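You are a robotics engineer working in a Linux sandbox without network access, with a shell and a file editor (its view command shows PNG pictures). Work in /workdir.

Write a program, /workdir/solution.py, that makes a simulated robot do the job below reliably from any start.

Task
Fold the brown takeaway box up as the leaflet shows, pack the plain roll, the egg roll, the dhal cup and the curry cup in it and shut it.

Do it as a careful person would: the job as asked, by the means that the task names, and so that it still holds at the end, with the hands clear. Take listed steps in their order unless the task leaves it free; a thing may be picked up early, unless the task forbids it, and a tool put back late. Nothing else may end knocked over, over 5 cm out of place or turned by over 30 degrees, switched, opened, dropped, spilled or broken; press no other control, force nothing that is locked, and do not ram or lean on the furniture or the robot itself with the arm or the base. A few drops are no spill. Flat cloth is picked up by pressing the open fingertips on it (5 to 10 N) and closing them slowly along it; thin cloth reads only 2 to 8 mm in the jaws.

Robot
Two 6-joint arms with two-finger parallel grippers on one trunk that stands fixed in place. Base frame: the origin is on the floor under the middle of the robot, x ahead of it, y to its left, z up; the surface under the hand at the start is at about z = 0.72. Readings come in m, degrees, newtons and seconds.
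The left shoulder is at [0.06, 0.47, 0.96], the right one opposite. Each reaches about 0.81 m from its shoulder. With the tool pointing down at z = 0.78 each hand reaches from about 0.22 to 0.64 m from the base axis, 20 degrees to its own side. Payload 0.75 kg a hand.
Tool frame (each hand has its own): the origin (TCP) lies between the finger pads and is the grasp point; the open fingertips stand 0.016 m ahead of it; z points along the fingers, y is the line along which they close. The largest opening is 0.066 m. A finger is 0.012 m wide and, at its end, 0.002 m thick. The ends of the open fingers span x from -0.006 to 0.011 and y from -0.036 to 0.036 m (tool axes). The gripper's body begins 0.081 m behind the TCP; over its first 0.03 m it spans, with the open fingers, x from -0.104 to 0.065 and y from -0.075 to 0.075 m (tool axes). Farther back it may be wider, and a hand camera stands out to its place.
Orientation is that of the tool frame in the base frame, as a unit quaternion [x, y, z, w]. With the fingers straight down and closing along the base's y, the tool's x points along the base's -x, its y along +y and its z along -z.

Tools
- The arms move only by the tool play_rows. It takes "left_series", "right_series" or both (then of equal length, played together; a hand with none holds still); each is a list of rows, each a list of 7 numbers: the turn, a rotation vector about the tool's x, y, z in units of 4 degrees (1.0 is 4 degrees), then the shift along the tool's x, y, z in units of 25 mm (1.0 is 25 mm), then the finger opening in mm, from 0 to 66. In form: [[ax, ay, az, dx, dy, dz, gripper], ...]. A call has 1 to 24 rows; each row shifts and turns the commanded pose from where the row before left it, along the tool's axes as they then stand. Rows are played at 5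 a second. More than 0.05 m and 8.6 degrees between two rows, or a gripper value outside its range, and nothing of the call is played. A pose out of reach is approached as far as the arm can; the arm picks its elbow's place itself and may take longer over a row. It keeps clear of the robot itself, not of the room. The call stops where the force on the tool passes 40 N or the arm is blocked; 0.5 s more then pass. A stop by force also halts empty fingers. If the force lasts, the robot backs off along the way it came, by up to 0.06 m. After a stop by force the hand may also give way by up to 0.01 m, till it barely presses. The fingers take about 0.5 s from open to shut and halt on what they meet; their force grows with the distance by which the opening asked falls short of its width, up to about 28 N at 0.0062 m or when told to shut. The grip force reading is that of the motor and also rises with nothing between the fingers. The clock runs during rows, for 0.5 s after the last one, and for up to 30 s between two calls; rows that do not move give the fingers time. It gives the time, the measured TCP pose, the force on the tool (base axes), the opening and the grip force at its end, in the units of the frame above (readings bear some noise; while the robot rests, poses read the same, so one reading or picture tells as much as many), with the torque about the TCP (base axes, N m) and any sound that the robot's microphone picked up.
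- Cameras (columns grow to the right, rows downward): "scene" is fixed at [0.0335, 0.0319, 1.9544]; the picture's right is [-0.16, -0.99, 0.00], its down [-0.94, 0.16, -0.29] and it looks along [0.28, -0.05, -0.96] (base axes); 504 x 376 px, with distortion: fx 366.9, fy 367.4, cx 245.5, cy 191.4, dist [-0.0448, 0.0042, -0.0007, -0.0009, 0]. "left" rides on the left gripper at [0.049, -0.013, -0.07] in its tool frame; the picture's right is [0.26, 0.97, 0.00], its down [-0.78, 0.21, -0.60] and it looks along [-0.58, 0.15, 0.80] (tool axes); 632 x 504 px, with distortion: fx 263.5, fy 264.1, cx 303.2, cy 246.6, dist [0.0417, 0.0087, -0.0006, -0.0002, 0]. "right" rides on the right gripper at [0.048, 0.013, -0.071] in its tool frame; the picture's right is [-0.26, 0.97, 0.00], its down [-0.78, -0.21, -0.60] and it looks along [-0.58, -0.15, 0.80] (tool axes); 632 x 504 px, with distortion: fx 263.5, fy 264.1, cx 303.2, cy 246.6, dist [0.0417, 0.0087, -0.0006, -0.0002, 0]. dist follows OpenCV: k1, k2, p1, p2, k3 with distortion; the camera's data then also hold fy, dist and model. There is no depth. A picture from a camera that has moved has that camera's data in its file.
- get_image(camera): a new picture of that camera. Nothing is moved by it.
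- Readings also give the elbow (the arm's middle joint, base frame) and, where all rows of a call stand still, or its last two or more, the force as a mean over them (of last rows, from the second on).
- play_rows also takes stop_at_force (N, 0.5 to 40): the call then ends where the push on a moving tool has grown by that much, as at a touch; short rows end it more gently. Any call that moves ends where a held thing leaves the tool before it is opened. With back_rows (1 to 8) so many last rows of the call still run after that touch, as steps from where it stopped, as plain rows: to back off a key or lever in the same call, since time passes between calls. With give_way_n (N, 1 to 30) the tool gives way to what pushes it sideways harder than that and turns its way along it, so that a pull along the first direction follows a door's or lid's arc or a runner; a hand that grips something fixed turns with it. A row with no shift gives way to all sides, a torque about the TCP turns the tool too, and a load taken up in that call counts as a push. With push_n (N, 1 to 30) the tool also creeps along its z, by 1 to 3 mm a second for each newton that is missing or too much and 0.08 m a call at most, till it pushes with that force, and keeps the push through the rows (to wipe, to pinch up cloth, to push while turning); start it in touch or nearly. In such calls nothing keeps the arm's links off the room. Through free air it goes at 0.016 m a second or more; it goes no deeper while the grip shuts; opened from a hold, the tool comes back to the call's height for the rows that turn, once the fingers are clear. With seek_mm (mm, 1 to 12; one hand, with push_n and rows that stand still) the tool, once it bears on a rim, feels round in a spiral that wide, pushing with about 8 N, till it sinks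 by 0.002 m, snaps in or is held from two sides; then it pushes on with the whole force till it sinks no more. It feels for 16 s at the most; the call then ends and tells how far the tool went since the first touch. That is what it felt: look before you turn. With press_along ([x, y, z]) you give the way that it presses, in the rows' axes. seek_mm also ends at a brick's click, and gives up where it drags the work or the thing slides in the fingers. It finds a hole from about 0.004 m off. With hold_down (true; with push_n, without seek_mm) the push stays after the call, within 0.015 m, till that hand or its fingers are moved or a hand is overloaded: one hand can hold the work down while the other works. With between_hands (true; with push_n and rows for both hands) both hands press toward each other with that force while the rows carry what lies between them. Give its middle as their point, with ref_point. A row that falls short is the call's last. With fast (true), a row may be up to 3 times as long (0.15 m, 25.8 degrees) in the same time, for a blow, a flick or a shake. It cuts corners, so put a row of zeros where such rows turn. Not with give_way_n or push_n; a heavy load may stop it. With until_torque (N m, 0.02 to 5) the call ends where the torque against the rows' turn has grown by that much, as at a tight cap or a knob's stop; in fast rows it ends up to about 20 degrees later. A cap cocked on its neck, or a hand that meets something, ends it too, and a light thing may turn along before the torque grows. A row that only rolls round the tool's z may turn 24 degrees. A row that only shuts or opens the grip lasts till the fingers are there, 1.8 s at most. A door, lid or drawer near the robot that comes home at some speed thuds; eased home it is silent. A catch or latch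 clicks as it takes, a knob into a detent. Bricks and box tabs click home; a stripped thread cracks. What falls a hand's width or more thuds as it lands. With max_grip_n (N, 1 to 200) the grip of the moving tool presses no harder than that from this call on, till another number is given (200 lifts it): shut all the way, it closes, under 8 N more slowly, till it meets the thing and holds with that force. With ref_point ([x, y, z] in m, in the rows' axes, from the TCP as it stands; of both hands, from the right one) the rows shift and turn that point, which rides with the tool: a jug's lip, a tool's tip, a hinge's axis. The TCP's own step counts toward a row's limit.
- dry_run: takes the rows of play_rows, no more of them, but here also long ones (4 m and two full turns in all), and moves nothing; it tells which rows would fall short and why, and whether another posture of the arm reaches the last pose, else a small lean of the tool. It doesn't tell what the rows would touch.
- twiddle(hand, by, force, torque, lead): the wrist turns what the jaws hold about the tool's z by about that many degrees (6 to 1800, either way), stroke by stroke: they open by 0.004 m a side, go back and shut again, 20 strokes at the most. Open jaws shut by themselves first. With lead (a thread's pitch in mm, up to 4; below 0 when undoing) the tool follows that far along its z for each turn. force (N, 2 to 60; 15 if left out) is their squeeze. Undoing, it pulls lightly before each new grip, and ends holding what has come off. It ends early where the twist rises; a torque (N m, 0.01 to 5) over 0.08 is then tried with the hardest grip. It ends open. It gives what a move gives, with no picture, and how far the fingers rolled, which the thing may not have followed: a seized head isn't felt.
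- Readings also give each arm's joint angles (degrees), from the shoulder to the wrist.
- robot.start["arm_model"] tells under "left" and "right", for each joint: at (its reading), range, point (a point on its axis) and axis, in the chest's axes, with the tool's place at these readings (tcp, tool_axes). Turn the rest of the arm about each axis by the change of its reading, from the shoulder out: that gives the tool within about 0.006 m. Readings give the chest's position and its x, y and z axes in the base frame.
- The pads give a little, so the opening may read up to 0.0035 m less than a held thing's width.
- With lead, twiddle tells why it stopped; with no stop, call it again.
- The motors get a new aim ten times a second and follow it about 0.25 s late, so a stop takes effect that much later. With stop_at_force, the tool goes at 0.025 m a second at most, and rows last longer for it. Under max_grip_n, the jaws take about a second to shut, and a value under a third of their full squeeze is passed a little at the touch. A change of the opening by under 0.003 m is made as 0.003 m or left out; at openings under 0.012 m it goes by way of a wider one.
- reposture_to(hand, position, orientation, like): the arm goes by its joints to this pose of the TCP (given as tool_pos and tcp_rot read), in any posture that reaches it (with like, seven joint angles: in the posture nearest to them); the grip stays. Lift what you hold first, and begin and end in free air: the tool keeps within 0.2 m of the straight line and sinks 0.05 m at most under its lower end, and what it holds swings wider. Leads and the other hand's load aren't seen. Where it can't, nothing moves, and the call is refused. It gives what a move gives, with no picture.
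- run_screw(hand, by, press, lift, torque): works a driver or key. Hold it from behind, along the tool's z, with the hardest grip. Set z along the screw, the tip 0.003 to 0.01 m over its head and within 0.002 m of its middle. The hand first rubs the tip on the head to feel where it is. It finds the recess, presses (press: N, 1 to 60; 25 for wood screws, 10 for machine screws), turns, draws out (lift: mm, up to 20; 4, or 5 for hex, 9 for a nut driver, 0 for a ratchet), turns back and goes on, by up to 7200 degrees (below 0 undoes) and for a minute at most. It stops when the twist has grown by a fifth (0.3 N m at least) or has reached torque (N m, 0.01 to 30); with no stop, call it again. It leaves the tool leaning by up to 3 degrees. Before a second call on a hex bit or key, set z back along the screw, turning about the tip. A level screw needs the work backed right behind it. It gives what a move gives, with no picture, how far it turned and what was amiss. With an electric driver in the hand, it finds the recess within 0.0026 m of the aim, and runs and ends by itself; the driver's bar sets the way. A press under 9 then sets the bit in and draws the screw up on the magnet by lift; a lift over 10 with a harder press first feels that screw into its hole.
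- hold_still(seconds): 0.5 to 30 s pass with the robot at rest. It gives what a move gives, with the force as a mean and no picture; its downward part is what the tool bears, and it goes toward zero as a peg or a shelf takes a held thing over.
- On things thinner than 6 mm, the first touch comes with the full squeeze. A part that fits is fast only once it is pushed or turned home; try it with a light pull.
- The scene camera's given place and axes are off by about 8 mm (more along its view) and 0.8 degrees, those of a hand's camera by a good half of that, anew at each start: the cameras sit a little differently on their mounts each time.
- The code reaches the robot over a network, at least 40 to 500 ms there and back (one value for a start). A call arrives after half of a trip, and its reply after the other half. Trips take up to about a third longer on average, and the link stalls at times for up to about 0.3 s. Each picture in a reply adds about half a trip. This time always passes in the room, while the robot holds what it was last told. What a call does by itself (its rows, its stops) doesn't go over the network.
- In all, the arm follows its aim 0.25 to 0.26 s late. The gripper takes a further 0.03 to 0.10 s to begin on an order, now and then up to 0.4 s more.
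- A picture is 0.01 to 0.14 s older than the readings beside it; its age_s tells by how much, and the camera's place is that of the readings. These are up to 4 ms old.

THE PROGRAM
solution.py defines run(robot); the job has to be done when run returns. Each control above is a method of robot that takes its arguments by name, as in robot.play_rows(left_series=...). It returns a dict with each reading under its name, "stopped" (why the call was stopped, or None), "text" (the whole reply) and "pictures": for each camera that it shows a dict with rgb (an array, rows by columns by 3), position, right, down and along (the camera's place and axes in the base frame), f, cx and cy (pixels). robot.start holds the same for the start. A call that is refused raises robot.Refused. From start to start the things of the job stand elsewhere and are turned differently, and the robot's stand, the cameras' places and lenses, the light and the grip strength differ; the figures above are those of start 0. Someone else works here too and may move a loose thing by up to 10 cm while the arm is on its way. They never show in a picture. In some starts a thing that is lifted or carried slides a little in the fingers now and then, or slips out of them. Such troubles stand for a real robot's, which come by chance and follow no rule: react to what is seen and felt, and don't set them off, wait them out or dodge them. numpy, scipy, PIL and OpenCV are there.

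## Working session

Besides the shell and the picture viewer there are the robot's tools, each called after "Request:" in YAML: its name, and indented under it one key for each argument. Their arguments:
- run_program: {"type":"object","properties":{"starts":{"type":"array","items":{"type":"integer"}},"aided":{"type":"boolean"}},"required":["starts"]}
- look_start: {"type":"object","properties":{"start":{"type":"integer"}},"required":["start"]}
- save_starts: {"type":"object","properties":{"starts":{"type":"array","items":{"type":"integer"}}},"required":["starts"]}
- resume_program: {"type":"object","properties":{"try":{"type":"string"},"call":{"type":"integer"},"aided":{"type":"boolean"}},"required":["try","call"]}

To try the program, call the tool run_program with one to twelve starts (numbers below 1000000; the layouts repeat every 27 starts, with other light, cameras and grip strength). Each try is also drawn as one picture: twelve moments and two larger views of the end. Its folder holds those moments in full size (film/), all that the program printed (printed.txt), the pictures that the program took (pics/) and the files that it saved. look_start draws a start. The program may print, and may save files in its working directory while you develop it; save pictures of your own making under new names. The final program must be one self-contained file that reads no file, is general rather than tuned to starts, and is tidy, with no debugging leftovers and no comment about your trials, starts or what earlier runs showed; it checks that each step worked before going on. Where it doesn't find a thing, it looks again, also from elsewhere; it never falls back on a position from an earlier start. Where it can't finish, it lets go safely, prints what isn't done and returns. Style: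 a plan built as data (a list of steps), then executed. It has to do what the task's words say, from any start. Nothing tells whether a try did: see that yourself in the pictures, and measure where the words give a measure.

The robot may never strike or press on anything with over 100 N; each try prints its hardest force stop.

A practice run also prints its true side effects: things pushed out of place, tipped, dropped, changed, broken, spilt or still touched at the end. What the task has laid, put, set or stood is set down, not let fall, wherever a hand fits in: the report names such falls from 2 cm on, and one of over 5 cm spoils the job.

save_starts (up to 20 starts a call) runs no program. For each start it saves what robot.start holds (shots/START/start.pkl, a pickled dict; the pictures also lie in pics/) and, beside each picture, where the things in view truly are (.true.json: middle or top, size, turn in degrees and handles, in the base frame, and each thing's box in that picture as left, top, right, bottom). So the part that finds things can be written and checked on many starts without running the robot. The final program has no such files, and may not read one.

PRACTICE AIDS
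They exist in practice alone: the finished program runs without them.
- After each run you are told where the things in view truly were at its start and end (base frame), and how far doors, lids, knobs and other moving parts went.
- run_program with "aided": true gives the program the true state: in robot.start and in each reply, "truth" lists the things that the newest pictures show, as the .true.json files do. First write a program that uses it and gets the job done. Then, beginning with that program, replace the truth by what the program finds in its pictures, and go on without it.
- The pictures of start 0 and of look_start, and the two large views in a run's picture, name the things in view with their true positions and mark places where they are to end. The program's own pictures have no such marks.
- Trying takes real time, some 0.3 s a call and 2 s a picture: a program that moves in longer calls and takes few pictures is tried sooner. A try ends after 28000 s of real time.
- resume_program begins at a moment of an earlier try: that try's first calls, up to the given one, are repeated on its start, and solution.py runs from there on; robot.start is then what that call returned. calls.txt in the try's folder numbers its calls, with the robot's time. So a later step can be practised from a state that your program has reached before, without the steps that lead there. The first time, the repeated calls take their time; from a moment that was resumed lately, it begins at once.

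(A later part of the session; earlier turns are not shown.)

```bash
cd /workdir; cat src/f_rig.py src/h_lid.py
```

```text
# ---------------------------------------------------------------- moving and looking

FRICTION = np.radians([0.35, 0.75, 0.43, 0.18, 0.18, 0.34])  # how far each joint trails its command
STIFFNESS = np.array([90.0, 300.0, 220.0, 30.0, 75.0, 15.0])  # N m per radian
OPEN, BENT_ELBOW = 0.066, np.radians(30)


class Trouble(Exception):
    """A step did not go as it should."""


class Stopped(Trouble):
    """The robot ended a move by itself."""


def line(A, B, step=0.03, degrees=7.0):
    """Frames from A (left out) to B."""
    six = gap(A, B)
    count = int(max(np.linalg.norm(six[:3]) / step, np.degrees(np.linalg.norm(six[3:])) / degrees)) + 1
    return [A @ nudge(six * (k + 1) / count) for k in range(count)]


def row(six, opening):
    """A step and an opening in the units of play_rows."""
    return np.r_[np.degrees(six[3:]) / 4, six[:3] / 0.025, np.clip(opening, 0, OPEN) * 1000].tolist()


def stopped_row(why):
    """The row in which a call was stopped."""
    found = re.search(r"row (\d+)", why)
    return int(found.group(1)) if found else 24


def tip_at(R, point, local=TIP):
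    """The tool's frame with these axes that puts a point of the tool on the given one."""
    return frame(R, np.asarray(point, float) - R @ local)


def raised(T, height):
    return frame(p=UP * height) @ T


def pointing(way, elevation):
    """Tool axes that point along a level way and this steeply down, with the camera underneath."""
    return tool_axes(way * np.cos(np.radians(elevation)) - UP * np.sin(np.radians(elevation)), np.cross(UP, way))


class Rig:
    """The robot, moved by where its tools truly are to be."""

    def __init__(self, robot):
        self.robot, self.reading, self.belief = robot, robot.start, Belief()
        self.opening = {hand: robot.start[hand + "_width"] for hand in HANDS}
        self.aim, self.sent, self.heading, self.sag = {}, {}, {}, {}
        self.food, self.edge, self.clicks, self.tints = {}, 0.0, 0, {}
        for hand in HANDS:
            self.take_stock(hand)

    def take_stock(self, hand):
        """Goes on from where an arm stands, after the start or a stop."""
        self.aim[hand], self.sent[hand] = self.joints(hand), links(hand, self.joints(hand))[0]
        self.heading[hand], self.sag[hand] = np.zeros(6), np.radians([0, 0.4, -0.3, 0, 0, 0])

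    def joints(self, hand):
        return joints_of(self.reading, hand)

    def width(self, hand):
        return self.reading[hand + "_width"]

    def force(self, hand):
        return np.array(self.reading[hand + "_force"])

    def tool(self, hand):
        return self.belief.tool(hand, self.joints(hand))

    def aimed(self, hand):
        return self.belief.tool(hand, self.aim[hand])

    def solve(self, hand, poses, near=None):
        """Joint readings along these true poses, or None where one is out of reach."""
        offset = self.belief.x[OFFSETS[hand]]
        path = [self.aim[hand] if near is None else near]
        for T in poses:
            q = solve_joints(hand, T, path[-1] + offset)
            if q is None or joint_room(q - offset) < 1.5:
                return None
            path.append(q - offset)
        return path[1:]

    def course(self, hand, poses, opening=None, force=(0, 0, 0), at=TIP):
        """Stations through true poses, bearing on the point `at` of the tool with the force."""
        path = self.solve(hand, poses)
        if path is None:
            raise Trouble(f"the {hand} hand does not reach there")
        forces = np.broadcast_to(force, (len(poses), 3))
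        wrenches = [np.r_[F, np.cross(T[:3, :3] @ at, F)] for T, F in zip(poses, forces)]
        return self.stations(hand, path, opening, wrenches)

    def stations(self, hand, path, opening=None, wrenches=None):
        """For each set of joint angles: these, the way the joints move, the pose to command and the opening."""
        openings = np.broadcast_to(self.opening[hand] if opening is None else opening, len(path))
        stations, last, heading = [], self.aim[hand], self.heading[hand]
        for k, q in enumerate(path):
            heading, last = np.clip(heading + (q - last) / np.radians(0.1), -1, 1), q
            give = 0 if wrenches is None else jacobian(hand, q).T @ wrenches[k] / STIFFNESS
            stations.append((q, heading, links(hand, q - self.sag[hand] + FRICTION * heading + give)[0], openings[k]))
        return stations

    def drive(self, courses, carrying=False, **options):
        """Plays equally long lists of stations, one list for each hand that moves."""
        done, total, slips = 0, len(next(iter(courses.values()))), 0
        while done < total:
            rows, owners, sent = {hand: [] for hand in courses}, [], dict(self.sent)
            for k in range(done, total):
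                count = max(len(line(sent[hand], course[k][2], 0.048, 8.4)) for hand, course in courses.items())
                if owners and len(owners) + count > 24:
                    break
                for hand, course in courses.items():
                    start, whole = sent[hand], gap(sent[hand], course[k][2])
                    for T in (start @ nudge(whole * (n + 1) / count) for n in range(count)):
                        six, sent[hand] = gap(sent[hand], T), T
                        rows[hand].append(row(six, course[k][3]))
                owners += [k] * count
            self.reading = self.robot.play_rows(**{hand + "_series": rows[hand] for hand in courses}, **options)
            self.clicks += self.reading["text"].count("click")
            why = self.reading["stopped"] or "".join(re.findall(r"out of reach.*", self.reading["text"]))
            if why:
                done, slips = owners[min(stopped_row(why), len(owners)) - 1], slips + 1
                for hand, course in courses.items():
                    self.take_stock(hand)
                    self.opening[hand] = course[done][3]
                if carrying or slips > 4 or "left the tool" not in why:
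                    raise Stopped(f"a move was stopped: {why}")
            else:
                done = owners[-1] + 1
                for hand, course in courses.items():
                    self.aim[hand], self.heading[hand], self.sent[hand], self.opening[hand] = course[done - 1]

    def play(self, hand, poses, opening=None, force=(0, 0, 0), at=TIP, **options):
        self.drive({hand: self.course(hand, poses, opening, force, at)}, **options)

    def follow(self, hand, path, opening=None, **options):
        self.drive({hand: self.stations(hand, path, opening)}, **options)

    def miss(self, hand):
        """How far the fingertips stand off their aim."""
        return apply(self.tool(hand), TIP) - apply(self.aimed(hand), TIP)

    def trim(self, hand):
        """Learns from a move through free air how far the joints come to rest off their aim."""
        error = self.joints(hand) - self.aim[hand]
        error = error * 0.75 / max(1, np.abs(error).max() / 0.06, np.linalg.norm(self.miss(hand)) / 0.014)
        self.aim[hand], self.sag[hand] = self.aim[hand] + error, self.sag[hand] + error

    def insist(self, hand, again, way, allowed):
        """Presses harder till the fingertips are that little short of their aim along a way. Tells whether they are."""
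        for _ in range(3):
            if -self.miss(hand) @ way < allowed or np.linalg.norm(self.force(hand)) > 25:
                break
            self.trim(hand)
            again()
        return -self.miss(hand) @ way < 2 * allowed

    def go(self, hand, T, opening=None, step=0.03, degrees=7.0, **options):
        self.play(hand, line(self.aimed(hand), T, step, degrees), opening, **options)

    def grip(self, hand, opening, rows=3, **options):
        self.follow(hand, [self.aim[hand]] * rows, opening, **options)

    def wait(self, seconds):
        self.reading = self.robot.hold_still(seconds=seconds)

    def posture(self, hand, poses):
        """The joints at the first of these poses from which all are reached with most room, and that room."""
        best, poses = (None, -1.0), poses[:1] + [T for A, B in zip(poses, poses[1:]) for T in line(A, B, 0.06, 12.0)]
        for roll in (-2.0, 2.0):
            path = self.solve(hand, poses, np.array([0, 0, np.pi / 2, 0, np.pi / 2, roll]))
            if path is not None and np.abs(np.diff(path, axis=0)).max(initial=0) < 0.8:
                best = max(best, (path[0], min(map(joint_room, path))), key=lambda option: option[1])
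        return best

    def choose(self, hand, options, poses):
        """The first of the options whose poses leave the joints good room, else the roomiest."""
        best = (None, 0.0)
        for option in options:
            room = self.posture(hand, poses(option))[1]
            if room > 10:
                return option
            best = max(best, (option, room), key=lambda pair: pair[1])
        if best[0] is None:
            raise Trouble(f"the {hand} hand does not reach there")
        return best[0]

    def travel(self, hand, T, opening=None, clear=0.13, **options):
        """Goes up, over and down to a pose; the fingertips pass this high over the table."""
        def above(T, share=1.0):
            return raised(T, share * max(0.0, TABLE + clear - apply(T, TIP)[2]))

        def lifted(q):
            """The way up from these joint angles, as far as it is needed and does not stretch the arm."""
            T = self.belief.tool(hand, q)
            for share in (1, 0.8, 0.6, 0.4, 0.2):
                path = self.solve(hand, line(T, above(T, share)), q)
                if path and path[-1][2] > min(q[2], BENT_ELBOW) - 0.01:
                    return path
            return [q]

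        q, _ = self.posture(hand, [above(T), T])
        if q is None:
            raise Trouble(f"the {hand} hand does not reach there")
        up = lifted(self.aim[hand])
        count = int(np.abs(q - up[-1]).max() / np.radians(6.5)) + 1
        over = [lifted(p)[-1] for p in np.linspace(up[-1], q, count + 1)[1:]]
        path = up + over + self.solve(hand, line(above(T), T), q)
        openings = np.full(len(path), self.opening[hand] if opening is None else opening)
        openings[:len(up)] = self.opening[hand]
        self.follow(hand, path, openings, **options)
        self.trim(hand)
        self.belief.loosen(hand)

    def park(self, hand):
        """Takes a hand to its own side, out of the scene camera's way."""
        place = tip_at(pointing(X_AXIS, 90), (0.33, np.sign(SHOULDERS[hand][1]) * 0.58, TABLE + 0.26))
        if np.linalg.norm(gap(self.aimed(hand), place)[:3]) > 0.06:
            self.travel(hand, place, OPEN, 0.24)

    def view(self, hand, target, options):
        """Turns a hand's camera on a point; an option is a level way to look, the tool's elevation and a distance."""
        def pose(option):
            way, elevation, distance = option
            sighted = self.belief.mounts[hand][:3, 3] + distance * unit([-0.36, 0, 0.93])
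            return tip_at(pointing(unit(way), elevation), target, sighted)

        self.travel(hand, pose(self.choose(hand, options, lambda option: [pose(option)])), OPEN, 0.16)

    def picture(self, camera):
        picture = Picture(self.robot.get_image(camera=camera)["pictures"][camera])
        picture.joints = None if camera == "scene" else self.joints(camera)
        picture.tints = self.tints.setdefault(camera, [])
        if camera in self.belief.mounts:
            picture.hide(finger_mask(picture, self.belief.mounts[camera], self.width(camera)))
        return picture

    def eye(self, camera, picture):
        return self.belief.eye(camera, picture, picture.joints)

    def glance(self, camera, moved=None, picture=None, reaches=(0.0,), least=GOOD_MATCH):
        """Fits the box to a picture and tells whether it fits; `moved` gives where worked creases should rest."""
        for name, angle in (moved or {}).items():
            doubt = 20 if abs(angle - self.belief.angles()[name]) > 6 else 7
            self.belief.expect(name, angle, max(self.belief.doubt(name), doubt))
        picture = picture or self.picture(camera)
        return any(self.belief.see_box(camera, picture, picture.joints, reach, least) for reach in reaches)

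    def look(self, camera, moved=None, picture=None, reach=0.0):
        if not self.glance(camera, moved, picture, (reach, 0.04), FAIR_MATCH):
            raise Trouble("the box does not show as it should")

    def review(self, moved=None, camera="left"):
        """Looks at the box after handling it; from higher up if it does not show well from where the hand is."""
        if self.opening[camera] < 0.055:
            self.grip(camera, OPEN)
        self.belief.unsettle()
        near = self.picture(camera)
        fits = self.glance(camera, moved, near, least=SURE_MATCH)
        if not fits or any(self.belief.doubt(name) > 4 for name in moved or ()):
            self.belief.unsettle(0.02, 8)
            self.overlook(camera)
            self.look(camera, reach=0.08)
            self.glance(camera, picture=near)

    def overlook(self, hand):
        middle = self.belief.box()[:3, 3]
        way = (middle - SHOULDERS[hand]) * (1, 1, 0)
        self.view(hand, middle, [(way, elevation, 0.33) for elevation in (95, 85, 75, 65, 55, 45)])


# ---------------------------------------------------------------- the back wall and the lid

LID = 0.1528
# Fold angles, and their doubts, of the shut lid and of one that has sprung open.
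SHUT = {"back wall": (88, 3), "lid": (93, 20), "lid flap": (85, 3), "right lid wing": (90, 3), "left lid wing": (90, 3)}
SPRUNG = {"back wall": (48, 15), "lid": (40, 20), "lid flap": (50, 10)}


def tilt_back(rig, degrees=84.0):
    """Takes the box by its front wall and tips it backward, so that the table bends the back wall's crease."""
    def grasp(side, height=0.0):
        return rig.belief.box() @ tip_at(tool_axes(-UP, side * Y_AXIS), (0, -0.0782, 0.014 + height))

    def tipped(side, a):
        box, start = rig.belief.box(), grasp(side)
        lead = about(apply(start, TIP), -box[:3, 0], min(a, 4))
        return about(apply(box, (0, HALF_DEPTH, -CARD / 2)), -box[:3, 0], a) @ lead @ start

    tips = np.arange(0, degrees + 1, 7)
    side = rig.choose(HAND, (1, -1), lambda side: [grasp(side, 0.07)] + [tipped(side, a) for a in tips])
    rig.travel(HAND, grasp(side, 0.07), 0.035, 0.09)
    rig.look(HAND)
    down = [grasp(side, height) for height in (0.05, 0.035, 0.02, 0.01)]
    rig.play(HAND, line(rig.aimed(HAND), down[0], 0.01) + down[1:], 0.035)
    rig.trim(HAND)
    rig.play(HAND, [grasp(side)] * 5, [0.035] + [0] * 4, max_grip_n=200)
    rig.play(HAND, [tipped(side, a) for a in np.arange(0, degrees + 1, 4)], 0)
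    rig.wait(8)
    back = np.arange(degrees, -1, -4)
    rig.play(HAND, [tipped(side, a) for a in back] + [grasp(side)] * 3, [0] * len(back) + [0.03] * 3)
    rig.play(HAND, [grasp(side, height) for height in (0.01, 0.025, 0.045, 0.065, 0.085)], 0.03)
    rig.view(HAND, rig.belief.box()[:3, 3], [(turn(UP, slant) @ X_AXIS, 90, 0.3) for slant in (0, -20, 20)])
    rig.review({"back wall": 35, "lid": 7})
    if flap_angle(rig, "back wall") < 20:
        raise Trouble("the back wall does not stay up")


def on_lid(wall, lid, along):
    """A point (out, up) of the lid's outer face that far from its crease, at these fold angles."""
    return WALL * heading(wall) + along * heading(wall + lid) + CARD / 2 * heading(wall + lid - 90)


def on_flap(wall, lid, flap, along):
    """The same for the lid's flap."""
    turns = np.cumsum([wall, lid, flap])
    return heading(turns) @ (WALL, LID, along) + CARD / 2 * heading(turns[-1] - 90)


def lead_lid(rig):
    """The left hand leads the lid over and holds it by the hinge; the right braces the box and tucks the flap in."""
    def left(lean, point, which, opening, side=None):
        """The front (1) or the rear (-1) fingertip at a point."""
        side = side or chosen
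        axes = turn(-Y_AXIS, lean) @ tool_axes(-UP, side * X_AXIS)
        return hinge(rig, "back wall") @ tip_at(axes, (point[0], 0, point[1]), finger(-side * which, opening)), opening

    def right(point, elevation, slant=None):
        G = hinge(rig, "back wall")
        way = turn(UP, aslant if slant is None else slant) @ G[:3, 0]
        return tip_at(pointing(way, elevation), apply(G, (point[0], 0, point[1])))

    def fork(wall, lid, side=None):
        opening = np.interp(wall + lid, [72, 86], [OPEN, 0.04])
        return left(max(wall + lid - 150, -72), on_lid(wall, lid, LID - 0.02), -1, opening, side)

    def astride(lid, side=None):
        front, rear = on_lid(90, lid, 0.048), np.array([CARD / 2 + 0.001, WALL - 0.014])
        return left(-np.degrees(np.arctan2(*np.abs(front - rear)[::-1])), front, 1, np.linalg.norm(front - rear), side)

    def plane(force):
        return np.asarray(force, float) @ hinge(rig, "back wall")[:3, [0, 2]].T

    def lead(stations, force=(0, 0)):
        return rig.course(HAND, [T for T, _ in stations], [g for _, g in stations], plane(force))

    def go(*args):
        rig.drive({HAND: lead(*args)})

    def bearing(lid, along):
        return 0.3 / along * heading(lid + 180)

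    start, flap = flap_angle(rig, "back wall"), flap_angle(rig, "lid flap")
    bent = np.clip(flap_angle(rig, "lid") - 8, 0, 40)
    raising = [(wall, bent) for wall in np.linspace(start, 90, 12)]
    raising += [(90, lid) for lid in np.linspace(bent + 4, 44, 11)]
    brace = np.array([-2 * HALF_DEPTH - 0.008, 0.035])
    visits = (brace + (-0.03, 0.08), 45), (brace, 45), (on_flap(90, 75, 105, 0.026), 30)
    aslant = rig.choose("right", (0, -15, 15, -30, 30), lambda slant: [right(*visit, slant) for visit in visits])
    chosen = rig.choose(HAND, (1, -1), lambda side: [fork(*p, side)[0] for p in raising]
                        + [astride(lid, side)[0] for lid in range(44, 95, 10)])
    rig.travel(HAND, fork(start, bent)[0] @ frame(p=-UP * 0.08), OPEN, 0.2)
    rig.look(HAND)
    rig.travel("right", right(brace - (0.03, 0), 45), 0, 0.1)
    rig.look("right")
    rig.go("right", right(brace, 45), step=0.01)
    rig.go(HAND, fork(start - 2, bent)[0] @ frame(p=-UP * 0.03), step=0.015)
    rig.go(HAND, fork(start - 2, bent)[0], step=0.015)
    for part in np.array_split(np.array(raising), 2):
        go([fork(*p) for p in part])
    far, near = on_lid(90, 44, LID - 0.02), on_lid(90, 44, 0.048)
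    go([left(lean, far, -1, 0.04) for lean in np.linspace(-20, -54, 6)]
       + [left(-54, far, -1, opening) for opening in (0.03, 0.02, 0.01, 0, 0)], bearing(44, 0.13))
    alongs = np.linspace(0.125, 0.048, 9)
    go([left(lean, on_lid(90, 44, along), 1, 0) for lean, along in zip(np.linspace(-50, -25, 9), alongs)],
       [bearing(44, along) + 0.08 / along * heading(-46) for along in alongs])
    go([left(-25, near, 1, opening) for opening in np.linspace(0.01, OPEN, 6)]
       + [left(lean, near, 1, OPEN) for lean in np.linspace(-30, -54, 5)], bearing(44, 0.048))
    go([astride(lid) for lid in np.linspace(44, 61, 6)], np.linspace(bearing(44, 0.048), (-1, -7.5), 6))
    rig.go("right", right(brace + (-0.05, 0.03), 40))
    rig.go("right", right(on_flap(90, 61, flap, 0.027) + (-0.08, 0.01), 45))
    for name, angle, doubt in (("back wall", 90, 2), ("lid", 61, 5), ("lid flap", flap, 4)):
        rig.belief.expect(name, angle, doubt)
    rig.belief.unsettle(0.005, 1.5)
    rig.look("right")
    now = flap_angle(rig, "back wall"), flap_angle(rig, "lid"), flap_angle(rig, "lid flap")
    touch = on_flap(*now, 0.03) + 0.003 * heading(sum(now) - 90)
    rig.go("right", right(touch + (-0.03, 0.02), 32))
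    rig.go("right", right(touch + (0.003, 0.008), 32), step=0.012)
    rig.trim("right")
    sag = dict(rig.sag)

    def tuck(*ends, count=5):
        lids, flaps, pushes = np.linspace(ends[0], ends[-1], count).T
        points = [on_flap(90, lid, angle, 0.03) + 0.0026 * heading(lid + angle) for lid, angle in zip(lids, flaps)]
        push = np.outer(pushes, heading(-10))
        rig.drive({"right": rig.course("right", [right(point, 32) for point in points], 0, plane(push)),
                   HAND: lead([astride(lid) for lid in lids], (-1, -7) - push * (0.9, 0))})

    def insist(station):
        for _ in range(3):
            if max(abs(rig.miss(hand) @ rig.belief.box()[:3, 1]) for hand in HANDS) < 0.002:
                break
            for hand in HANDS:
                rig.trim(hand)
            tuck(station, count=2)

    tuck((now[1], now[2], 0), (62, 84, 4))
    tuck((62.5, 88, 4.5), (65, 104, 5.5))
    insist((65, 104, 5.5))
    tuck((66.5, 104, 5.5), (77, 105, 5.5), count=8)
    rig.sag = sag
    last = on_flap(90, 77, 105, 0.03) + (-0.0026, 0)
    away = [right(last + (-off, off / 2), 32) for off in (0.002, 0.005, 0.009, 0.015, 0.03)]
    rig.drive({"right": rig.course("right", away, 0, plane(np.outer([5, 3, 1, 0, 0], heading(-10)))),
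               HAND: lead([astride(lid) for lid in (78, 79, 80, 80, 80)], np.c_[[-5, -3, -1, 0, 0], [-8] * 5])})
    go([astride(lid) for lid in np.linspace(82, 93, 6)], (0, -11))
    rig.wait(5)
    rig.go(HAND, rig.aimed(HAND) @ frame(p=-UP * 0.02), step=0.005)
    rig.go(HAND, rig.aimed(HAND) @ frame(p=-UP * 0.08))


def covered(rig):
    """Whether the right hand's camera sees smooth card, and no food or shade, where the shut lid lies."""
    picture, top = rig.picture("right"), grid(np.arange(-0.08, 0.081, 0.004), np.arange(-0.065, 0.066, 0.004))
    view = inverse(rig.eye("right", picture)) @ rig.belief.box()
    pixels = picture.project(apply(view, np.dstack([top, np.full(top.shape[:2], WALL)])))
    shown = picture.inside(pixels) & (sample(picture.hidden, pixels) < 0.01)
    shade = np.log(sample(picture.rgb[..., 0], pixels) + 10)[shown]
    return len(shade) > 300 and np.percentile(np.abs(shade - np.median(shade)), 90) < 0.45


def shut_lid(rig):
    """Shuts the lid and looks whether it stays shut with the hands clear."""
    def lid_down():
        return flap_angle(rig, "lid") + flap_angle(rig, "back wall") > 174

    def expect(angles):
        for name, (angle, doubt) in angles.items():
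            rig.belief.expect(name, angle, doubt)

    if not lid_down():
        try:
            lead_lid(rig)
        except Trouble:
            expect(SPRUNG)
            raise
        expect(SHUT)
    rig.park(HAND)
    views = [(turn(UP, slant) @ Y_AXIS, elevation, 0.25) for elevation in (70, 60, 50) for slant in (-30, 0)]
    rig.view("right", rig.belief.box()[:3, 3], views)
    if not covered(rig):
        expect(SPRUNG)
        raise Trouble("the lid has sprung open")
    rig.review({"lid": 93}, "right")
    rig.park("right")
    if not lid_down():
        raise Trouble("the lid does not stay down")
```

```bash
cd /workdir; cat src/i_pack.py src/j_plan.py; cat src/c_blank.py
```

```text
# ---------------------------------------------------------------- moving the box

def food_rim(name, T):
    """Points round a thing's outline."""
    size = (ROLL if "roll" in name else CUP) / 2
    a = np.radians(np.arange(0, 360, 15))
    ring = np.c_[np.cos(a), np.sin(a), 0 * a]
    return apply(T, (np.clip(1.3 * ring, -1, 1) if "roll" in name else ring) * size)


def in_box(rig, point):
    x, y, _ = apply(inverse(rig.belief.box()), point)
    return abs(x) < HALF_WIDTH and abs(y) < HALF_DEPTH


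def good_place(rig, x, y, front):
    """A square place for the box at that x and y, but safely on the table and at least `front` from the food."""
    x = max(x, rig.edge + 0.118)
    rims = [food_rim(name, T) for name, T in rig.food.items() if not in_box(rig, T[:3, 3])]
    y = max([y] + [py + front for rim in rims for px, py, _ in rim if abs(px - x) < 0.11])
    return on_table(x, y, 0, TABLE + CARD / 2)


def bring_box(rig, x=0.415, y=0.24, front=0.21, slack=1.0):
    """Slides the box to a good place by one of its upright walls."""
    target = good_place(rig, x, y, front)
    off = gap(target, rig.belief.box()) + (0, 0.0045, 0, 0, 0, 0)
    sides = [name for name in ("left side", "right side") if flap_angle(rig, name) > 60]
    walls = ["front wall"] if locked(rig) else sides
    if not walls or np.abs(off[[0, 1, 5]] / (0.016, 0.02, 0.1)).max() < slack:
        return

    def grasp(box, name, side, pitch, height=0.0):
        wall = inverse(rig.belief.box()) @ hinge(rig, name)
        out = np.interp(height, [0, 0.012], [0.02, 0.04]) / np.tan(np.radians(flap_angle(rig, name)))
        middle = (out - 0.0033 * locked(rig), 0, 0.032 + height)
        return box @ wall @ tip_at(turn(X_AXIS, pitch) @ tool_axes(-UP, side * X_AXIS), middle)

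    options = [(name, side, pitch) for pitch in (0, 15, -15) for name in walls for side in (1, -1)]
    ends = rig.belief.box(), target
    hold = rig.choose(HAND, options, lambda hold: [grasp(box, *hold, height) for box in ends for height in (0.05, 0)])
    rig.travel(HAND, grasp(rig.belief.box(), *hold, 0.05), 0.04, 0.18 if flap_angle(rig, "back wall") > 20 else 0.11)
    rig.look(HAND)
    box = rig.belief.box()
    rig.play(HAND, [grasp(box, *hold, height) for height in (0.04, 0.025, 0.012, 0.004, 0)], 0.036)
    rig.trim(HAND)
    rig.play(HAND, [grasp(box, *hold)] * 4, 0, max_grip_n=200)
    if not 0.001 < rig.width(HAND) < 0.014:
        raise Trouble("the wall is not in the fingers")
    rig.play(HAND, [grasp(T, *hold) for T in line(box, target, 0.012, 3.0)] + [grasp(target, *hold)] * 2, 0)
    rig.belief.place_box(on_table(*target[:2, 3], yaw_of(target)), 0.005, 2)
    rig.play(HAND, [grasp(target, *hold, height) for height in (0, 0, 0, 0.012, 0.03, 0.055)],
             [0.012, 0.025, 0.03, 0.036, 0.045, OPEN])
    rig.review()
    if np.abs(gap(target, rig.belief.box())[[0, 1, 5]] / (0.03, 0.03, 0.2)).max() > 1:
        raise Trouble("the box has not come along")


# ---------------------------------------------------------------- packing

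PLACES = {"plain roll": (0.052, 0.002), "egg roll": (-0.052, 0.002), "dhal cup": (0, -0.025), "curry cup": (0, 0.035)}
GENTLE_GRIP, HOVER, FOUND = 4.0, 0.068, 0.31
PALM = list(product((-0.104, 0.065), (-0.075, 0.075), [-0.081]))  # corners of the gripper's body
STAND = 0.19  # how far ahead the robot's own stand reaches


def other(hand):
    return HANDS[hand == HANDS[0]]


def width_of(name):
    return (ROLL if "roll" in name else CUP)[0]


def holding(name, spin, pitch, lean, along):
    """The tool's frame in that of a thing that it holds."""
    height, depth = (0.0135, 0.005) if "roll" in name else (0.025, 0.012)
    axes = turn(UP, spin) @ turn(Y_AXIS, lean) @ pointing(Y_AXIS, 90 - pitch)
    return tip_at(axes, (0, along, height + 0.0002 * abs(lean)), TIP - UP * depth)


def clearance(rig, name, points):
    """How far points stand from the other food and from the box's walls."""
    gaps = [0.05]
    for neighbour, T in rig.food.items():
        if neighbour != name:
            x, y, z = np.abs(apply(inverse(T), points)).T
            aside = np.hypot(x, np.maximum(y - 0.042 * ("roll" in neighbour), 0)) - width_of(neighbour) / 2
            gaps += list(np.maximum(aside, z - CUP[2]))
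    x, y, z = np.abs(apply(inverse(rig.belief.box()), points)).T
    return min(gaps + list(np.maximum(np.abs(np.maximum(x - HALF_WIDTH, y - HALF_DEPTH + 0.003)) - 0.003, z - WALL)))


def finger_room(rig, name, T):
    """The clearance of the fingers round a thing, with the tool at this pose."""
    fingers = [TIP + (x * (0.005 + 0.2 * up), side * (width_of(name) / 2 + 0.005 + 0.42 * up), -up)
               for x in (-1, 1) for side in (-1, 1) for up in (0, 0.015, 0.04)]
    return clearance(rig, name, apply(T, fingers))


def skew(name, way):
    """By how many degrees the fingers close askew on a roll."""
    return abs((way[0] + 90) % 180 - 90) * ("roll" in name)


def holds(rig, name, neat):
    """The ways to take a thing, or only those neat enough for the box; the upright and roomy ones first."""
    def cost(way):
        room = finger_room(rig, name, rig.food[name] @ holding(name, *way))
        return np.abs(way) @ (0, 1, 2, 3000) + 2 * skew(name, way) + 40 * (way[1] > 36) - 5000 * min(room, 0.005)

    pitches = (0, 8, -8, 15, -15) + (() if neat else (22, 29, 36, 42))
    if "cup" in name:
        return sorted(product(range(0, 360, 15), pitches, [0], [0]), key=cost)
    if neat:
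        return sorted(product((0, 180), pitches, (0, 5, -5), [0]), key=cost)
    spins = [spin + askew for spin in (0, 180) for askew in (0, 12, -12, 24, -24)]
    return sorted(product(spins, pitches, (0, 5, -5, 10, -10, 14, -14), (0, 0.015, -0.015)), key=cost)


def reaches(rig, hand, *poses):
    if min(apply(T, PALM)[:, 0].min() for T in poses) < STAND:
        return False
    return rig.posture(hand, [raised(T, height) for T in poses for height in (0, HOVER)])[1] > 3.5


def into_box(rig, name):
    """The left hand, its way to take a thing and the thing's frame in the box, or None where it can't."""
    for way in holds(rig, name, neat=True):
        T = holding(name, *way)
        if reaches(rig, HAND, rig.food[name] @ T):
            for spin in (0, 180) if "roll" in name else (120, 60, -120, -60):
                place = on_table(*PLACES[name], spin - way[0], CARD / 2)
                if reaches(rig, HAND, rig.food[name] @ T, rig.belief.box() @ place @ T):
                    return HAND, way, place, True
    return None


def into_reach(rig, name):
    """A hand, its way to take a thing, and a free place from which the left hand can then take it."""
    here, box = rig.food[name], rig.belief.box()
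    places = [on_table(x, y, yaw, TABLE) for x in np.arange(rig.edge + 0.04, 0.56, 0.02)
              for y in np.arange(-0.1, box[1, 3] - HALF_DEPTH - 0.02, 0.02) for yaw in range(0, 360, 30)
              if np.linalg.norm((x, y) - SHOULDERS[HAND][:2]) < 0.585]
    places = [T for T in places
              if food_rim(name, T)[:, 0].min() > rig.edge + 0.015 and clearance(rig, name, food_rim(name, T)) > 0.012]
    places.sort(key=lambda T: np.linalg.norm(gap(here, T) * (1, 1, 0, 0, 0, 0.03)))
    for way in holds(rig, name, neat=False):
        hold = holding(name, *way)
        for hand in HANDS:
            if reaches(rig, hand, here @ hold):
                for T in places:
                    roomy = reaches(rig, hand, T @ hold) and finger_room(rig, name, T @ hold) > 0.004
                    if roomy and reaches(rig, hand, here @ hold, T @ hold):
                        return hand, way, T, False
    raise Trouble(f"no hand reaches the {name}")


def see_food(rig, camera, picture, name, centre, reach, most=FOUND):
    """Notes where a picture shows a thing, and tells whether it does."""
    T, misfit = find_food(picture, rig.eye(camera, picture), name, centre, reach, rig.belief.box())
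    known = rig.food.pop(name, T)
    if "cup" in name or T[:3, 0] @ known[:3, 0] < 0:
        T = T @ frame(turn(UP, yaw_of(known) - yaw_of(T) if "cup" in name else 180))
    if misfit < most:
        rig.food[name] = T
    return misfit < most


def seek_food(rig, names):
    """Looks for things through the hands' cameras, from one place after another. Returns those still missing."""
    middle = rig.belief.box()[:2, 3]
    views = [("right", (0.45, -0.06), 0.34), (HAND, (0.45, 0.04), 0.3), (HAND, (0.32, 0.08), 0.26),
             (HAND, middle, 0.25), (HAND, (0.56, 0.1), 0.25), (HAND, middle + (0.1, 0), 0.34),
             ("right", (0.34, -0.06), 0.25), ("right", (0.56, -0.06), 0.25), ("right", (0.45, -0.18), 0.25)]
    for hand, place, distance in views:
        way = np.r_[place - SHOULDERS[hand][:2], 0]
        rig.park(other(hand))
        rig.view(hand, np.r_[place, TABLE], [(way, elevation, distance) for elevation in (95, 85, 75, 65, 55, 45)])
        picture = rig.picture(hand)
        names = [name for name in names if not see_food(rig, hand, picture, name, (0.45, 0.1), 0.32)]
        if not names:
            break
    rig.park("right")
    return names


def take(rig, hand, name, way):
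    """Looks at a thing from above and closes the fingers round it. Tells whether it lay as expected and is held."""
    hold, expected = holding(name, *way), rig.food[name]
    rig.travel(hand, raised(expected @ hold, HOVER), OPEN, 0.12)
    if not see_food(rig, hand, rig.picture(hand), name, expected[:2, 3], 0.11):
        return False
    if np.abs(gap(expected, rig.food[name]) / (0.02, 0.02, 1, 1, 1, 0.2)).max() > 1:
        return False
    spare = (0.01 if in_box(rig, expected[:3, 3]) else 0.016) + 0.0005 * skew(name, way)
    T, opening = rig.food[name] @ hold, min(width_of(name) + spare, OPEN)
    rig.play(hand, [raised(T, height) for height in (0.055, 0.042, 0.032, 0.026)], opening)
    rig.trim(hand)
    rig.play(hand, [raised(T, height) for height in (0.018, 0.01, 0.004, 0)], opening)
    rig.grip(hand, 0, 8, max_grip_n=GENTLE_GRIP)
    if not grips(rig, hand, name):
        release(rig, hand, name, T)
    return grips(rig, hand, name)


def grips(rig, hand, name):
    return rig.opening[hand] == 0 and abs(rig.width(hand) - width_of(name)) < 0.012


def lower(rig, hand, T):
    rig.play(hand, [raised(T, height) for height in (HOVER, 0.055, 0.042, 0.034)], carrying=True)
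    rig.trim(hand)
    rig.play(hand, [raised(T, height) for height in (0.027, 0.02, 0.013, 0.007, 0.003, 0, -0.001)], carrying=True)


def release(rig, hand, name, T):
    opening = min(max(width_of(name), rig.width(hand) + 0.002) + 0.007, OPEN)
    up = [raised(T, height) for height in (0, 0, 0, 0.004, 0.012, 0.025, 0.045, HOVER, HOVER)]
    rig.play(hand, up, [opening] * 7 + [OPEN] * 2)


def picture_past(rig, name, way):
    """A picture of the left hand's camera in which the thing that it holds counts as hidden."""
    picture, T = rig.picture(HAND), inverse(holding(name, *way) @ rig.belief.mounts[HAND])
    rims = np.vstack([food_rim(name, T @ frame(p=UP * height)) for height in (0.005, CUP[2])])
    hull = cv2.convexHull(np.round(picture.project(rims)).astype(np.int32))
    picture.hide(cv2.fillConvexPoly(np.zeros(picture.grey.shape, np.uint8), hull, 1))
    return picture


def carry(rig, hand, name, way, place, boxed):
    """Moves a thing to a place, given in the box's frame if it is to be boxed. If that fails, it is put back."""
    def goal():
        return rig.belief.box() @ place if boxed else place

    rig.park(other(hand))
    if not take(rig, hand, name, way):
        return
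    hold = holding(name, *way)
    origin = rig.food[name] @ hold
    try:
        rig.play(hand, [raised(origin, height) for height in (0.004, 0.012, 0.025, 0.04, 0.055, HOVER)], carrying=True)
        if boxed:
            middle = rig.belief.box() @ on_table(0, 0, yaw_of(place))
            rig.travel(hand, raised(middle @ hold, 0.11), clear=HOVER, carrying=True)
            rig.belief.unsettle(0.003, 1)
            rig.look(hand, picture=picture_past(rig, name, way))
        rig.travel(hand, raised(goal() @ hold, HOVER), clear=HOVER, carrying=True)
        lower(rig, hand, goal() @ hold)
    except Trouble:
        rig.grip(hand, 0, 5)
        if not grips(rig, hand, name):  # it has slipped out of the fingers
            rig.go(hand, raised(rig.aimed(hand), 0.04), OPEN)
            del rig.food[name]
            return
        rig.travel(hand, raised(origin, HOVER), clear=HOVER + 0.015)
        lower(rig, hand, origin)
        release(rig, hand, name, origin)
        raise
    rig.food[name] = goal()
    release(rig, hand, name, goal() @ hold)
    see_food(rig, hand, rig.picture(hand), name, goal()[:2, 3], 0.04, FOUND + 0.08)


def packed(rig, name):
    off = gap(rig.belief.box() @ on_table(*PLACES[name], 0), rig.food[name])
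    return abs(off[0]) < 0.009 and abs(off[1]) < 0.012 and ("cup" in name or abs(np.sin(off[5])) < 0.15)


def pack(rig, name):
    """Puts a thing in its place in the box, by way of a place on the table where the left hand does not reach it."""
    for _ in range(8):
        if name not in rig.food and seek_food(rig, [name]):
            raise Trouble(f"the {name} is nowhere to be seen")
        if packed(rig, name):
            return
        hand, way, place, boxed = into_box(rig, name) or into_reach(rig, name)
        carry(rig, hand, name, way, place, boxed)
    raise Trouble(f"the {name} does not lie in its place")


# ---------------------------------------------------------------- the job

def find_mounts(rig):
    """Finds where each hand's camera truly sits, from the open fingers in its picture."""
    for hand in HANDS:
        rig.park(hand)
        picture = rig.picture(hand)
        nominal = inverse(links(hand, rig.joints(hand))[0]) @ picture.pose
        first = Picture(rig.robot.start["pictures"][hand])
        fits = [find_mount(picture, nominal, rig.width(hand)),
                find_mount(first, nominal, rig.robot.start[hand + "_width"])]
        rig.belief.mounts[hand] = min(fits, key=lambda fit: fit[1])[0]


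def find_box(rig):
    """Seeks the box all over the table from overhead, and else through the left hand's camera."""
    for hand in HANDS:
        rig.park(hand)
    rig.belief.unsettle(0.1, 30)
    try:
        rig.look("scene", reach=0.3)
    except Trouble:
        rig.view(HAND, rig.belief.box()[:3, 3], [(X_AXIS, elevation, 0.4) for elevation in (95, 80, 65)])
        rig.look(HAND, reach=0.25)


def survey(rig):
    """Finds the box, learns from several sides of it how far each arm's readings are off, and finds the food."""
    find_mounts(rig)
    rig.belief.place_box(on_table(0.45, 0.25, 0), 0.1, 30)
    find_box(rig)
    for hand, y, views in (("right", -0.12, ((60, 85, 0.34), (90, 70, 0.3), (70, 60, 0.26))),
                           (HAND, 0.03, ((0, 90, 0.36), (-90, 90, 0.28), (80, 100, 0.28), (0, 65, 0.26)))):
        for bearing, elevation, distance in views:
            way = turn(UP, bearing) @ X_AXIS
            options = [(way, elevation - less, distance + less / 400) for less in range(0, 51, 10)]
            rig.view(hand, apply(rig.belief.box(), (0, y, 0)), options)
            rig.look(hand, reach=0.05)
        rig.park(hand)
    picture = rig.picture("scene")
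    rig.edge = near_edge(picture, rig.eye("scene", picture))
    seek_food(rig, FOOD)


def fold_first_side(rig):
    """Raises the side that lies handier, so that the box can be moved by it."""
    if max(flap_angle(rig, name) for name in ("right side", "left side")) < 60:
        fold_flap(rig, "right side" if rig.belief.box()[0, 3] < 0.43 else "left side", 83)


def recover(rig):
    """Lets go, lifts the hands clear and finds the box anew."""
    let_go(rig)
    find_box(rig)


def let_go(rig):
    """Opens the fingers a little and draws each hand back that is near the table."""
    for hand in HANDS:
        try:
            rig.grip(hand, min(rig.width(hand) + 0.012, OPEN), max_grip_n=200)
            if apply(rig.aimed(hand), TIP)[2] < TABLE + 0.2:
                rig.go(hand, rig.aimed(hand) @ frame(p=-UP * 0.06), step=0.012)
        except (Trouble, rig.robot.Refused) as trouble:
            print(f"letting go: {trouble}")


PLAN = [
    ("look over the table", survey),
    ("fold a side up", fold_first_side),
    ("set the blank square", bring_box),
    ("fold the right side up", fold_flap, "right side", 83),
    ("fold the left side up", fold_flap, "left side", 83),
    ("set the blank square", bring_box, 0.415, 0.23),
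    ("fold the right front ear in", fold_ear, "right front ear"),
    ("fold the left front ear in", fold_ear, "left front ear"),
    ("fold the right back ear in", fold_ear, "right back ear"),
    ("fold the left back ear in", fold_ear, "left back ear"),
    ("check the front ears", check_ears, "front"),
    ("set the box square", bring_box),
    ("fold the front wall up", tilt_box),
    ("bring the box near the right arm", bring_box, 0.415, 0.2, 0.135),
    ("fold the wall top and the inner wall over", roll_over),
    ("check the back ears", check_ears, "back"),
    ("set the box square", bring_box, 0.415, 0.21),
    ("fold the right lid wing up", fold_flap, "right lid wing", 94),
    ("move the box away from the left shoulder", bring_box, 0.445, 0.21),
    ("fold the left lid wing up", fold_flap, "left lid wing", 94),
    ("fold the lid flap up", fold_flap, "lid flap", 56),
    ("set the box square", bring_box, 0.415, 0.21),
    ("fold the back wall up", tilt_back),
    ("look for the food", seek_food, FOOD),
    *[(f"pack the {name}", pack, name) for name in FOOD],
    ("bring the box near the right arm", bring_box, 0.415, 0.16),
    ("shut the lid", shut_lid),
]


def run(robot):
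    rig = Rig(robot)
    for index, (title, action, *arguments) in enumerate(PLAN):
        for attempt in range(4):
            try:
                if attempt:
                    recover(rig)
                action(rig, *arguments)
                break
            except (Trouble, robot.Refused) as trouble:
                print(f"{title}: {trouble}")
        else:
            let_go(rig)
            print("Not done:", "; ".join(step[0] for step in PLAN[index:]))
            return
    print("The box is folded, packed and shut.")


# ---------------------------------------------------------------- the box

# The box's frame lies in the middle of its floor, halfway through the card: x toward the right side,
# y toward the lid, z up. Outlines are those of the flat blank, in mm, anticlockwise, each beginning
# with its crease.
CARD = 0.003
HALF_WIDTH, HALF_DEPTH, WALL = 0.0965, 0.0815, 0.0533


def mirrored(outline):
    return [(-x, y) for x, y in outline[1::-1] + outline[:1:-1]]


SIDE = [(96.5, 81.5), (96.5, -81.5), (100, -78.2), (148, -78.2), (149.8, -78.2), (149.8, 78.2),
        (148, 78.2), (100, 78.2)]
FRONT_EAR = [(148, -78.2), (99.7, -78.2), (99.7, -137), (138, -137), (148, -119)]
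BACK_EAR = [(99.7, 78.2), (148, 78.2), (148, 119), (138, 137), (99.7, 137)]
WING = [(92, 280), (92, 141), (106, 146), (116, 153.5), (124, 163), (131, 175), (137, 189), (137, 263)]
PANELS = {
    "floor": (None, [(-96.5, -81.5), (96.5, -81.5), (96.5, 81.5), (-96.5, 81.5)]),
    "right side": ("floor", SIDE),
    "left side": ("floor", mirrored(SIDE)),
    "right front ear": ("right side", FRONT_EAR),
    "left front ear": ("left side", mirrored(FRONT_EAR)),
    "right back ear": ("right side", BACK_EAR),
    "left back ear": ("left side", mirrored(BACK_EAR)),
    "front wall": ("floor", [(98, -81.5), (-98, -81.5), (-98, -134.8), (98, -134.8)]),
    "wall top": ("front wall", [(94, -134.8), (-94, -134.8), (-94, -141.5), (94, -141.5)]),
    "inner wall": ("wall top", [(94, -141.5), (-94, -141.5), (-92, -191.5), (-70, -191.5), (-69, -194), (-37, -194),
                                (-36, -191.5), (36, -191.5), (37, -194), (69, -194), (70, -191.5), (92, -191.5)]),
    "back wall": ("floor", [(-98, 81.5), (98, 81.5), (98, 134.8), (-98, 134.8)]),
    "lid": ("back wall", [(-92, 134.8), (92, 134.8), (92, 287.6), (-92, 287.6)]),
    "right lid wing": ("lid", WING),
    "left lid wing": ("lid", mirrored(WING)),
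    "lid flap": ("lid", [(-87, 287.6), (87, 287.6), (75, 332), (-75, 332)]),
}
OUTLINES = {name: np.c_[np.array(outline) / 1000, np.zeros(len(outline))] for name, (_, outline) in PANELS.items()}
CREASES = list(PANELS)[1:]
SLOTS = [np.array([(x0, -72.8, 0), (x1, -72.8, 0), (x1, -77.2, 0), (x0, -77.2, 0)]) / 1000
         for x0, x1 in ((34.7, 71.3), (-71.3, -34.7))]


def crease(name):
    """A point of a panel's crease and the axis about which it folds up, on the flat blank."""
    a, b = OUTLINES[name][:2]
    return (a + b) / 2, unit(b - a)


def panel_frames(angles):
    """For each panel, the motion from the flat blank to where it is at these fold angles."""
    frames = {"floor": np.eye(4)}
    for name in CREASES:
        frames[name] = frames[PANELS[name][0]] @ about(*crease(name), angles.get(name, 0.0))
    return frames
```

```bash
cd /workdir; python3 sm.py 81/51 s29 | cut -c1-260 | head -120
```

```text
== 29 shut the lid (after #661, 2443s)
#662 travel<lead_lid l 2,306,157 e1,1,0 F0,0,2 w65.9/0 |
#663 LOOK l m0.93 at 414,165,0 err -4,0,0.4 LBE=90(85)? LLW=96(96)? LF=53(53)
#664 travel<lead_lid r -9,-113,80 e-8,6,2 F-5,-5,3 w0.0/23 |
#665 travel<lead_lid r -6,-110,42 e-1,2,2 F-4,-2,3 w0.0/23 |
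#666 LOOK r m0.83 at 414,165,0 err -4,0,0.3 LBE=90(85)? LLW=96(96)?
#667 lead_lid<shut_lid r -2,-90,33 e-2,0,-2 F-5,-6,3 w0.0/23 |
#668 lead_lid<shut_lid l 1,259,135 e1,-1,-1 F0,1,2 w65.9/0 |
#669 lead_lid<shut_lid l 1,230,127 e1,-1,0 F0,0,3 w65.9/0 |
#670 go<lead_lid l 0,72,206 e0,-1,3 F1,0,-3 w39.3/0 | BW=86 LBE=89 lid=6
#671 go<lead_lid l 0,-29,156 e0,0,1 F-4,4,1 w39.3/1 | BW=90 lid=44 LF=55
#672 go<lead_lid l -3,-12,149 e-3,-2,-1 F0,0,3 w0.0/24 |
#673 go<lead_lid l -3,45,89 e-3,-4,0 F-4,4,4 w0.0/23 | lid=50 LF=53
#674 go<lead_lid l -4,65,61 e-4,-4,-1 F1,2,4 w65.9/0 |
#675 go<lead_lid l -2,63,56 e-2,1,-3 F-2,0,-1 w58.2/1 | lid=65
#676 lead_lid<shut_lid r 3,-141,63 e3,-1,-2 F6,6,-3 w0.0/23 |
#677 lead_lid<shut_lid r -1,-158,125 e-1,0,-3 F0,0,-4 w0.0/23 |
#678 LOOK r m0.77 at 416,166,-0 err -2,2,-0.1 LBE=90(90)? lid=62(65) LLW=96(96)?
#679 lead_lid<shut_lid r -3,-119,128 e-3,-1,0 F-4,-5,2 w0.0/24 | box=418,163,0
#680 lead_lid<shut_lid r -3,-85,115 e-1,0,0 F-5,-6,2 w0.0/23 |
#681 tuck<lead_lid l -3,61,55 e-3,-1,-3 F-5,4,2 w58.0/0 r -1,-72,102 e-1,1,-1 F-6,-10,3 w0.0/24 | lid=67 LF=77
#682 tuck<lead_lid l -1,64,54 e0,1,-1 F0,7,-3 w58.5/2 r 2,-67,92 e0,0,1 F-5,-13,5 w0.0/23 | box=420,165,0 BW=86 lid=75 LF=84 CC=419,200,737,-110 DC=420,139,737,51 ER=368,167,736,0 PR=471,170
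#683 tuck<insist l -1,64,54 e0,1,-1 F-2,7,-7 w59.4/4 r 3,-67,91 e1,0,1 F-4,-13,5 w0.0/24 |
#684 tuck<insist l -2,63,56 e-2,2,-1 F-2,8,-6 w59.4/4 r 2,-69,88 e2,-2,-1 F0,-8,4 w0.0/24 | lid=77 LF=79
#685 tuck<lead_lid l 6,68,55 e6,8,2 F-2,13,2 w55.7/0 r 9,-65,84 e9,6,27 F-9,-19,21 w0.0/23 | box=426,170,1 LF=76 CC=425,205,737,-110 DC=425,143,737,51 ER=374,171,736,1 PR=477,175,736,1
#686 lead_lid<shut_lid l 0,62,53 e0,3,2 F-2,3,1 w55.9/0 r 4,-101,70 e4,-1,-3 F7,6,-3 w0.0/24 | box=423,168,0 BW=90 lid=79 LF=54 CC=422,203,737,-110 DC=422,141,737,51 ER=371,170,736,0 PR=474,
#687 go<lead_lid l 2,60,51 e2,2,5 F-9,7,21 w53.1/0 | box=425,167,0 lid=87 LF=24 CC=424,201,737,-110 DC=424,140,737,50 ER=373,168,736,0 PR=476,171,736,0
#688 lead_lid<shut_lid | LF=19
#689 lead_lid<shut_lid l 1,64,66 e1,0,1 F5,-1,-3 w53.1/0 | BW=86 lid=79 LF=45
#690 lead_lid<shut_lid l 1,83,145 e1,0,3 F0,-1,-3 w53.1/0 |
#691 travel<park l -88,416,260 e0,1,0 F5,2,1 w65.9/0 |
#692 travel<shut_lid r -40,-90,127 e0,0,0 F2,1,3 w65.9/0 | LBE=86 lid=50
shut the lid: the lid has sprung open
#694 let_go<recover l -89,417,260 e-1,1,0 F4,1,1 w65.9/0 |
#695 let_go<recover r -40,-90,125 e0,-1,-2 F-1,-4,1 w65.9/0 |
#696 let_go<recover r -50,-109,181 e0,-2,-3 F6,10,0 w65.9/0 |
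#697 travel<park r -48,-725,260 e0,-2,-5 F5,-1,1 w65.9/0 | BW=49
#698 travel<park r -86,-747,254 e0,0,-1 F6,-2,0 w65.9/0 | RBE=89
#699 LOOK s m0.93 at 423,165,1 err -2,-2,0.5 LBE=90(86)? BW=42(49) lid=58(50) LLW=90(96) LF=50(45)?
== 29 shut the lid (after #699, 2598s)
#700 travel<lead_lid l 0,203,219 e0,-1,0 F-4,-1,2 w65.9/0 |
#701 LOOK l m0.92 at 423,165,1 err -2,-2,0.6 LBE=90(86)? BW=44(49) lid=56(50) LLW=90(96) LF=42(45)
#702 travel<lead_lid r -11,-113,79 e-11,6,2 F-5,-4,3 w0.0/23 |
#703 travel<lead_lid r -9,-111,39 e-2,2,1 F-6,-5,3 w0.0/24 |
#704 LOOK r m0.81 at 423,165,0 err -2,-2,0.5 LBE=90(86)? IW=100(96) lid=55(50) LLW=90(96)
#705 lead_lid<shut_lid r -1,-87,37 e-1,2,2 F-6,-7,2 w0.0/24 |
#706 lead_lid<shut_lid l -3,164,197 e-3,-2,-2 F1,1,3 w65.9/0 |
#707 lead_lid<shut_lid l -3,136,188 e-3,-3,-1 F1,0,2 w65.9/0 |
#708 go<lead_lid l 19,1,174 e19,22,11 F-7,15,16 w41.0/3 | box=440,155,-7 BW=64 lid=59 LF=52 CC=446,190,737,-117 DC=438,128,737,44 ER=390,163,736,-7 PR=495,153,736,-6
#709 go<lead_lid l 21,-8,171 e21,20,15 F-4,12,18 w40.9/3 | box=444,154,-8 LF=55 RBE=110 RLW=90 CC=450,188,737,-118 DC=441,127,737,43 ER=392,160,736,-8 PR=498,146,736,-7
#710 go<lead_lid l 19,3,163 e19,13,14 F3,9,16 w0.0/21 | box=443,155,723,-7,1 BW=71 LLW=94 lid=56 LF=49 RLW=88 CC=449,189,739,-117,1 ER=388,148,738,-8,1 PR=498,135,738,-6,1
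#711 go<lead_lid l 15,51,103 e15,2,14 F0,7,19 w0.0/20 | box=443,155,-7 BW=73 LBE=125 RBE=125 CC=449,190,737,-117 ER=388,147,736,-7 PR=498,134,736,-5
#712 go<lead_lid l -6,68,57 e-6,-1,-5 F1,1,4 w65.9/0 | box=435,164,-3 BW=86 LBE=89 RBE=89 CC=439,198,737,-113 DC=435,136,737,48 ER=381,151,736,-3 PR=492,146,736,-1
#713 go<lead_lid l -4,64,53 e-4,2,-5 F-1,2,-2 w58.2/0 | BW=90 lid=67
#714 lead_lid<shut_lid r 2,-141,65 e2,-2,0 F6,5,-5 w0.0/23 |
#715 lead_lid<shut_lid r -3,-158,130 e-3,0,0 F-1,1,-3 w0.0/24 |
#716 LOOK r m0.74 at 435,166,-2 err 0,2,0.7 LBE=90(90)? lid=64(67)
#717 lead_lid<shut_lid r -2,-118,127 e-2,1,0 F-5,-5,2 w0.0/24 |
#718 lead_lid<shut_lid r -2,-84,118 e-1,1,1 F-5,-6,2 w0.0/23 |
#719 tuck<lead_lid l -8,60,51 e-8,-2,-7 F-1,3,3 w58.4/1 r -6,-69,104 e-6,4,1 F-5,-8,3 w0.0/23 | box=437,161,-3 BW=87 lid=75 CC=440,196,737,-113 DC=436,134,737,48 ER=382,149,736,-3 PR=493,144
#720 tuck<lead_lid l -6,62,50 e-2,0,-2 F0,5,-3 w58.8/2 r -2,-64,92 e-1,1,1 F-8,-12,5 w0.0/23 | box=438,163,-3 lid=81 CC=442,198,737,-113 DC=438,136,737,48 ER=384,151,736,-3 PR=495,146,736,-1
#721 tuck<insist l -2,61,53 e-2,0,-5 F2,4,-7 w58.9/2 r 0,-66,89 e0,1,-1 F-4,-7,4 w0.0/23 | box=442,163,722,-3,1 CC=445,197,738,-113,1 DC=441,135,738,48,1 ER=388,150,737,-3,1 PR=498,145,737,-
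#722 tuck<lead_lid l -2,60,49 e-2,0,-3 F2,6,-6 w56.6/2 r 2,-68,66 e2,3,9 F-6,-11,9 w0.0/23 | lid=90 LF=17 DC=443,136,737,49
#723 lead_lid<shut_lid l -5,59,47 e-5,0,-4 F0,0,0 w56.0/0 r 3,-103,72 e3,-2,-1 F5,7,-4 w0.0/23 | BW=89 lid=87 LF=36 DC=441,135,737,49
#724 go<lead_lid l -4,57,50 e-4,-2,4 F-11,6,21 w53.1/1 | LF=17
#725 lead_lid<shut_lid | LF=12
#726 lead_lid<shut_lid l -2,65,63 e-2,1,-2 F5,-3,-3 w52.9/0 | BW=87 lid=82 LF=35
#727 lead_lid<shut_lid l -2,84,141 e-2,0,-1 F0,-1,-3 w52.9/0 |
#728 travel<park l -123,409,260 e0,0,0 F5,1,1 w65.9/0 |
#729 travel<shut_lid r -39,-91,126 e0,0,0 F1,2,2 w65.7/0 | LBE=87 lid=52
!! <run_path>.Trouble: the lid has sprung open
== end (after #730, 2733s) RS=89 LS=90 RFE=90 LFE=90 RBE=90 LBE=87 FW=90 WT=83 IW=96 BW=87 lid=52 RLW=88 LLW=94 LF=37
```

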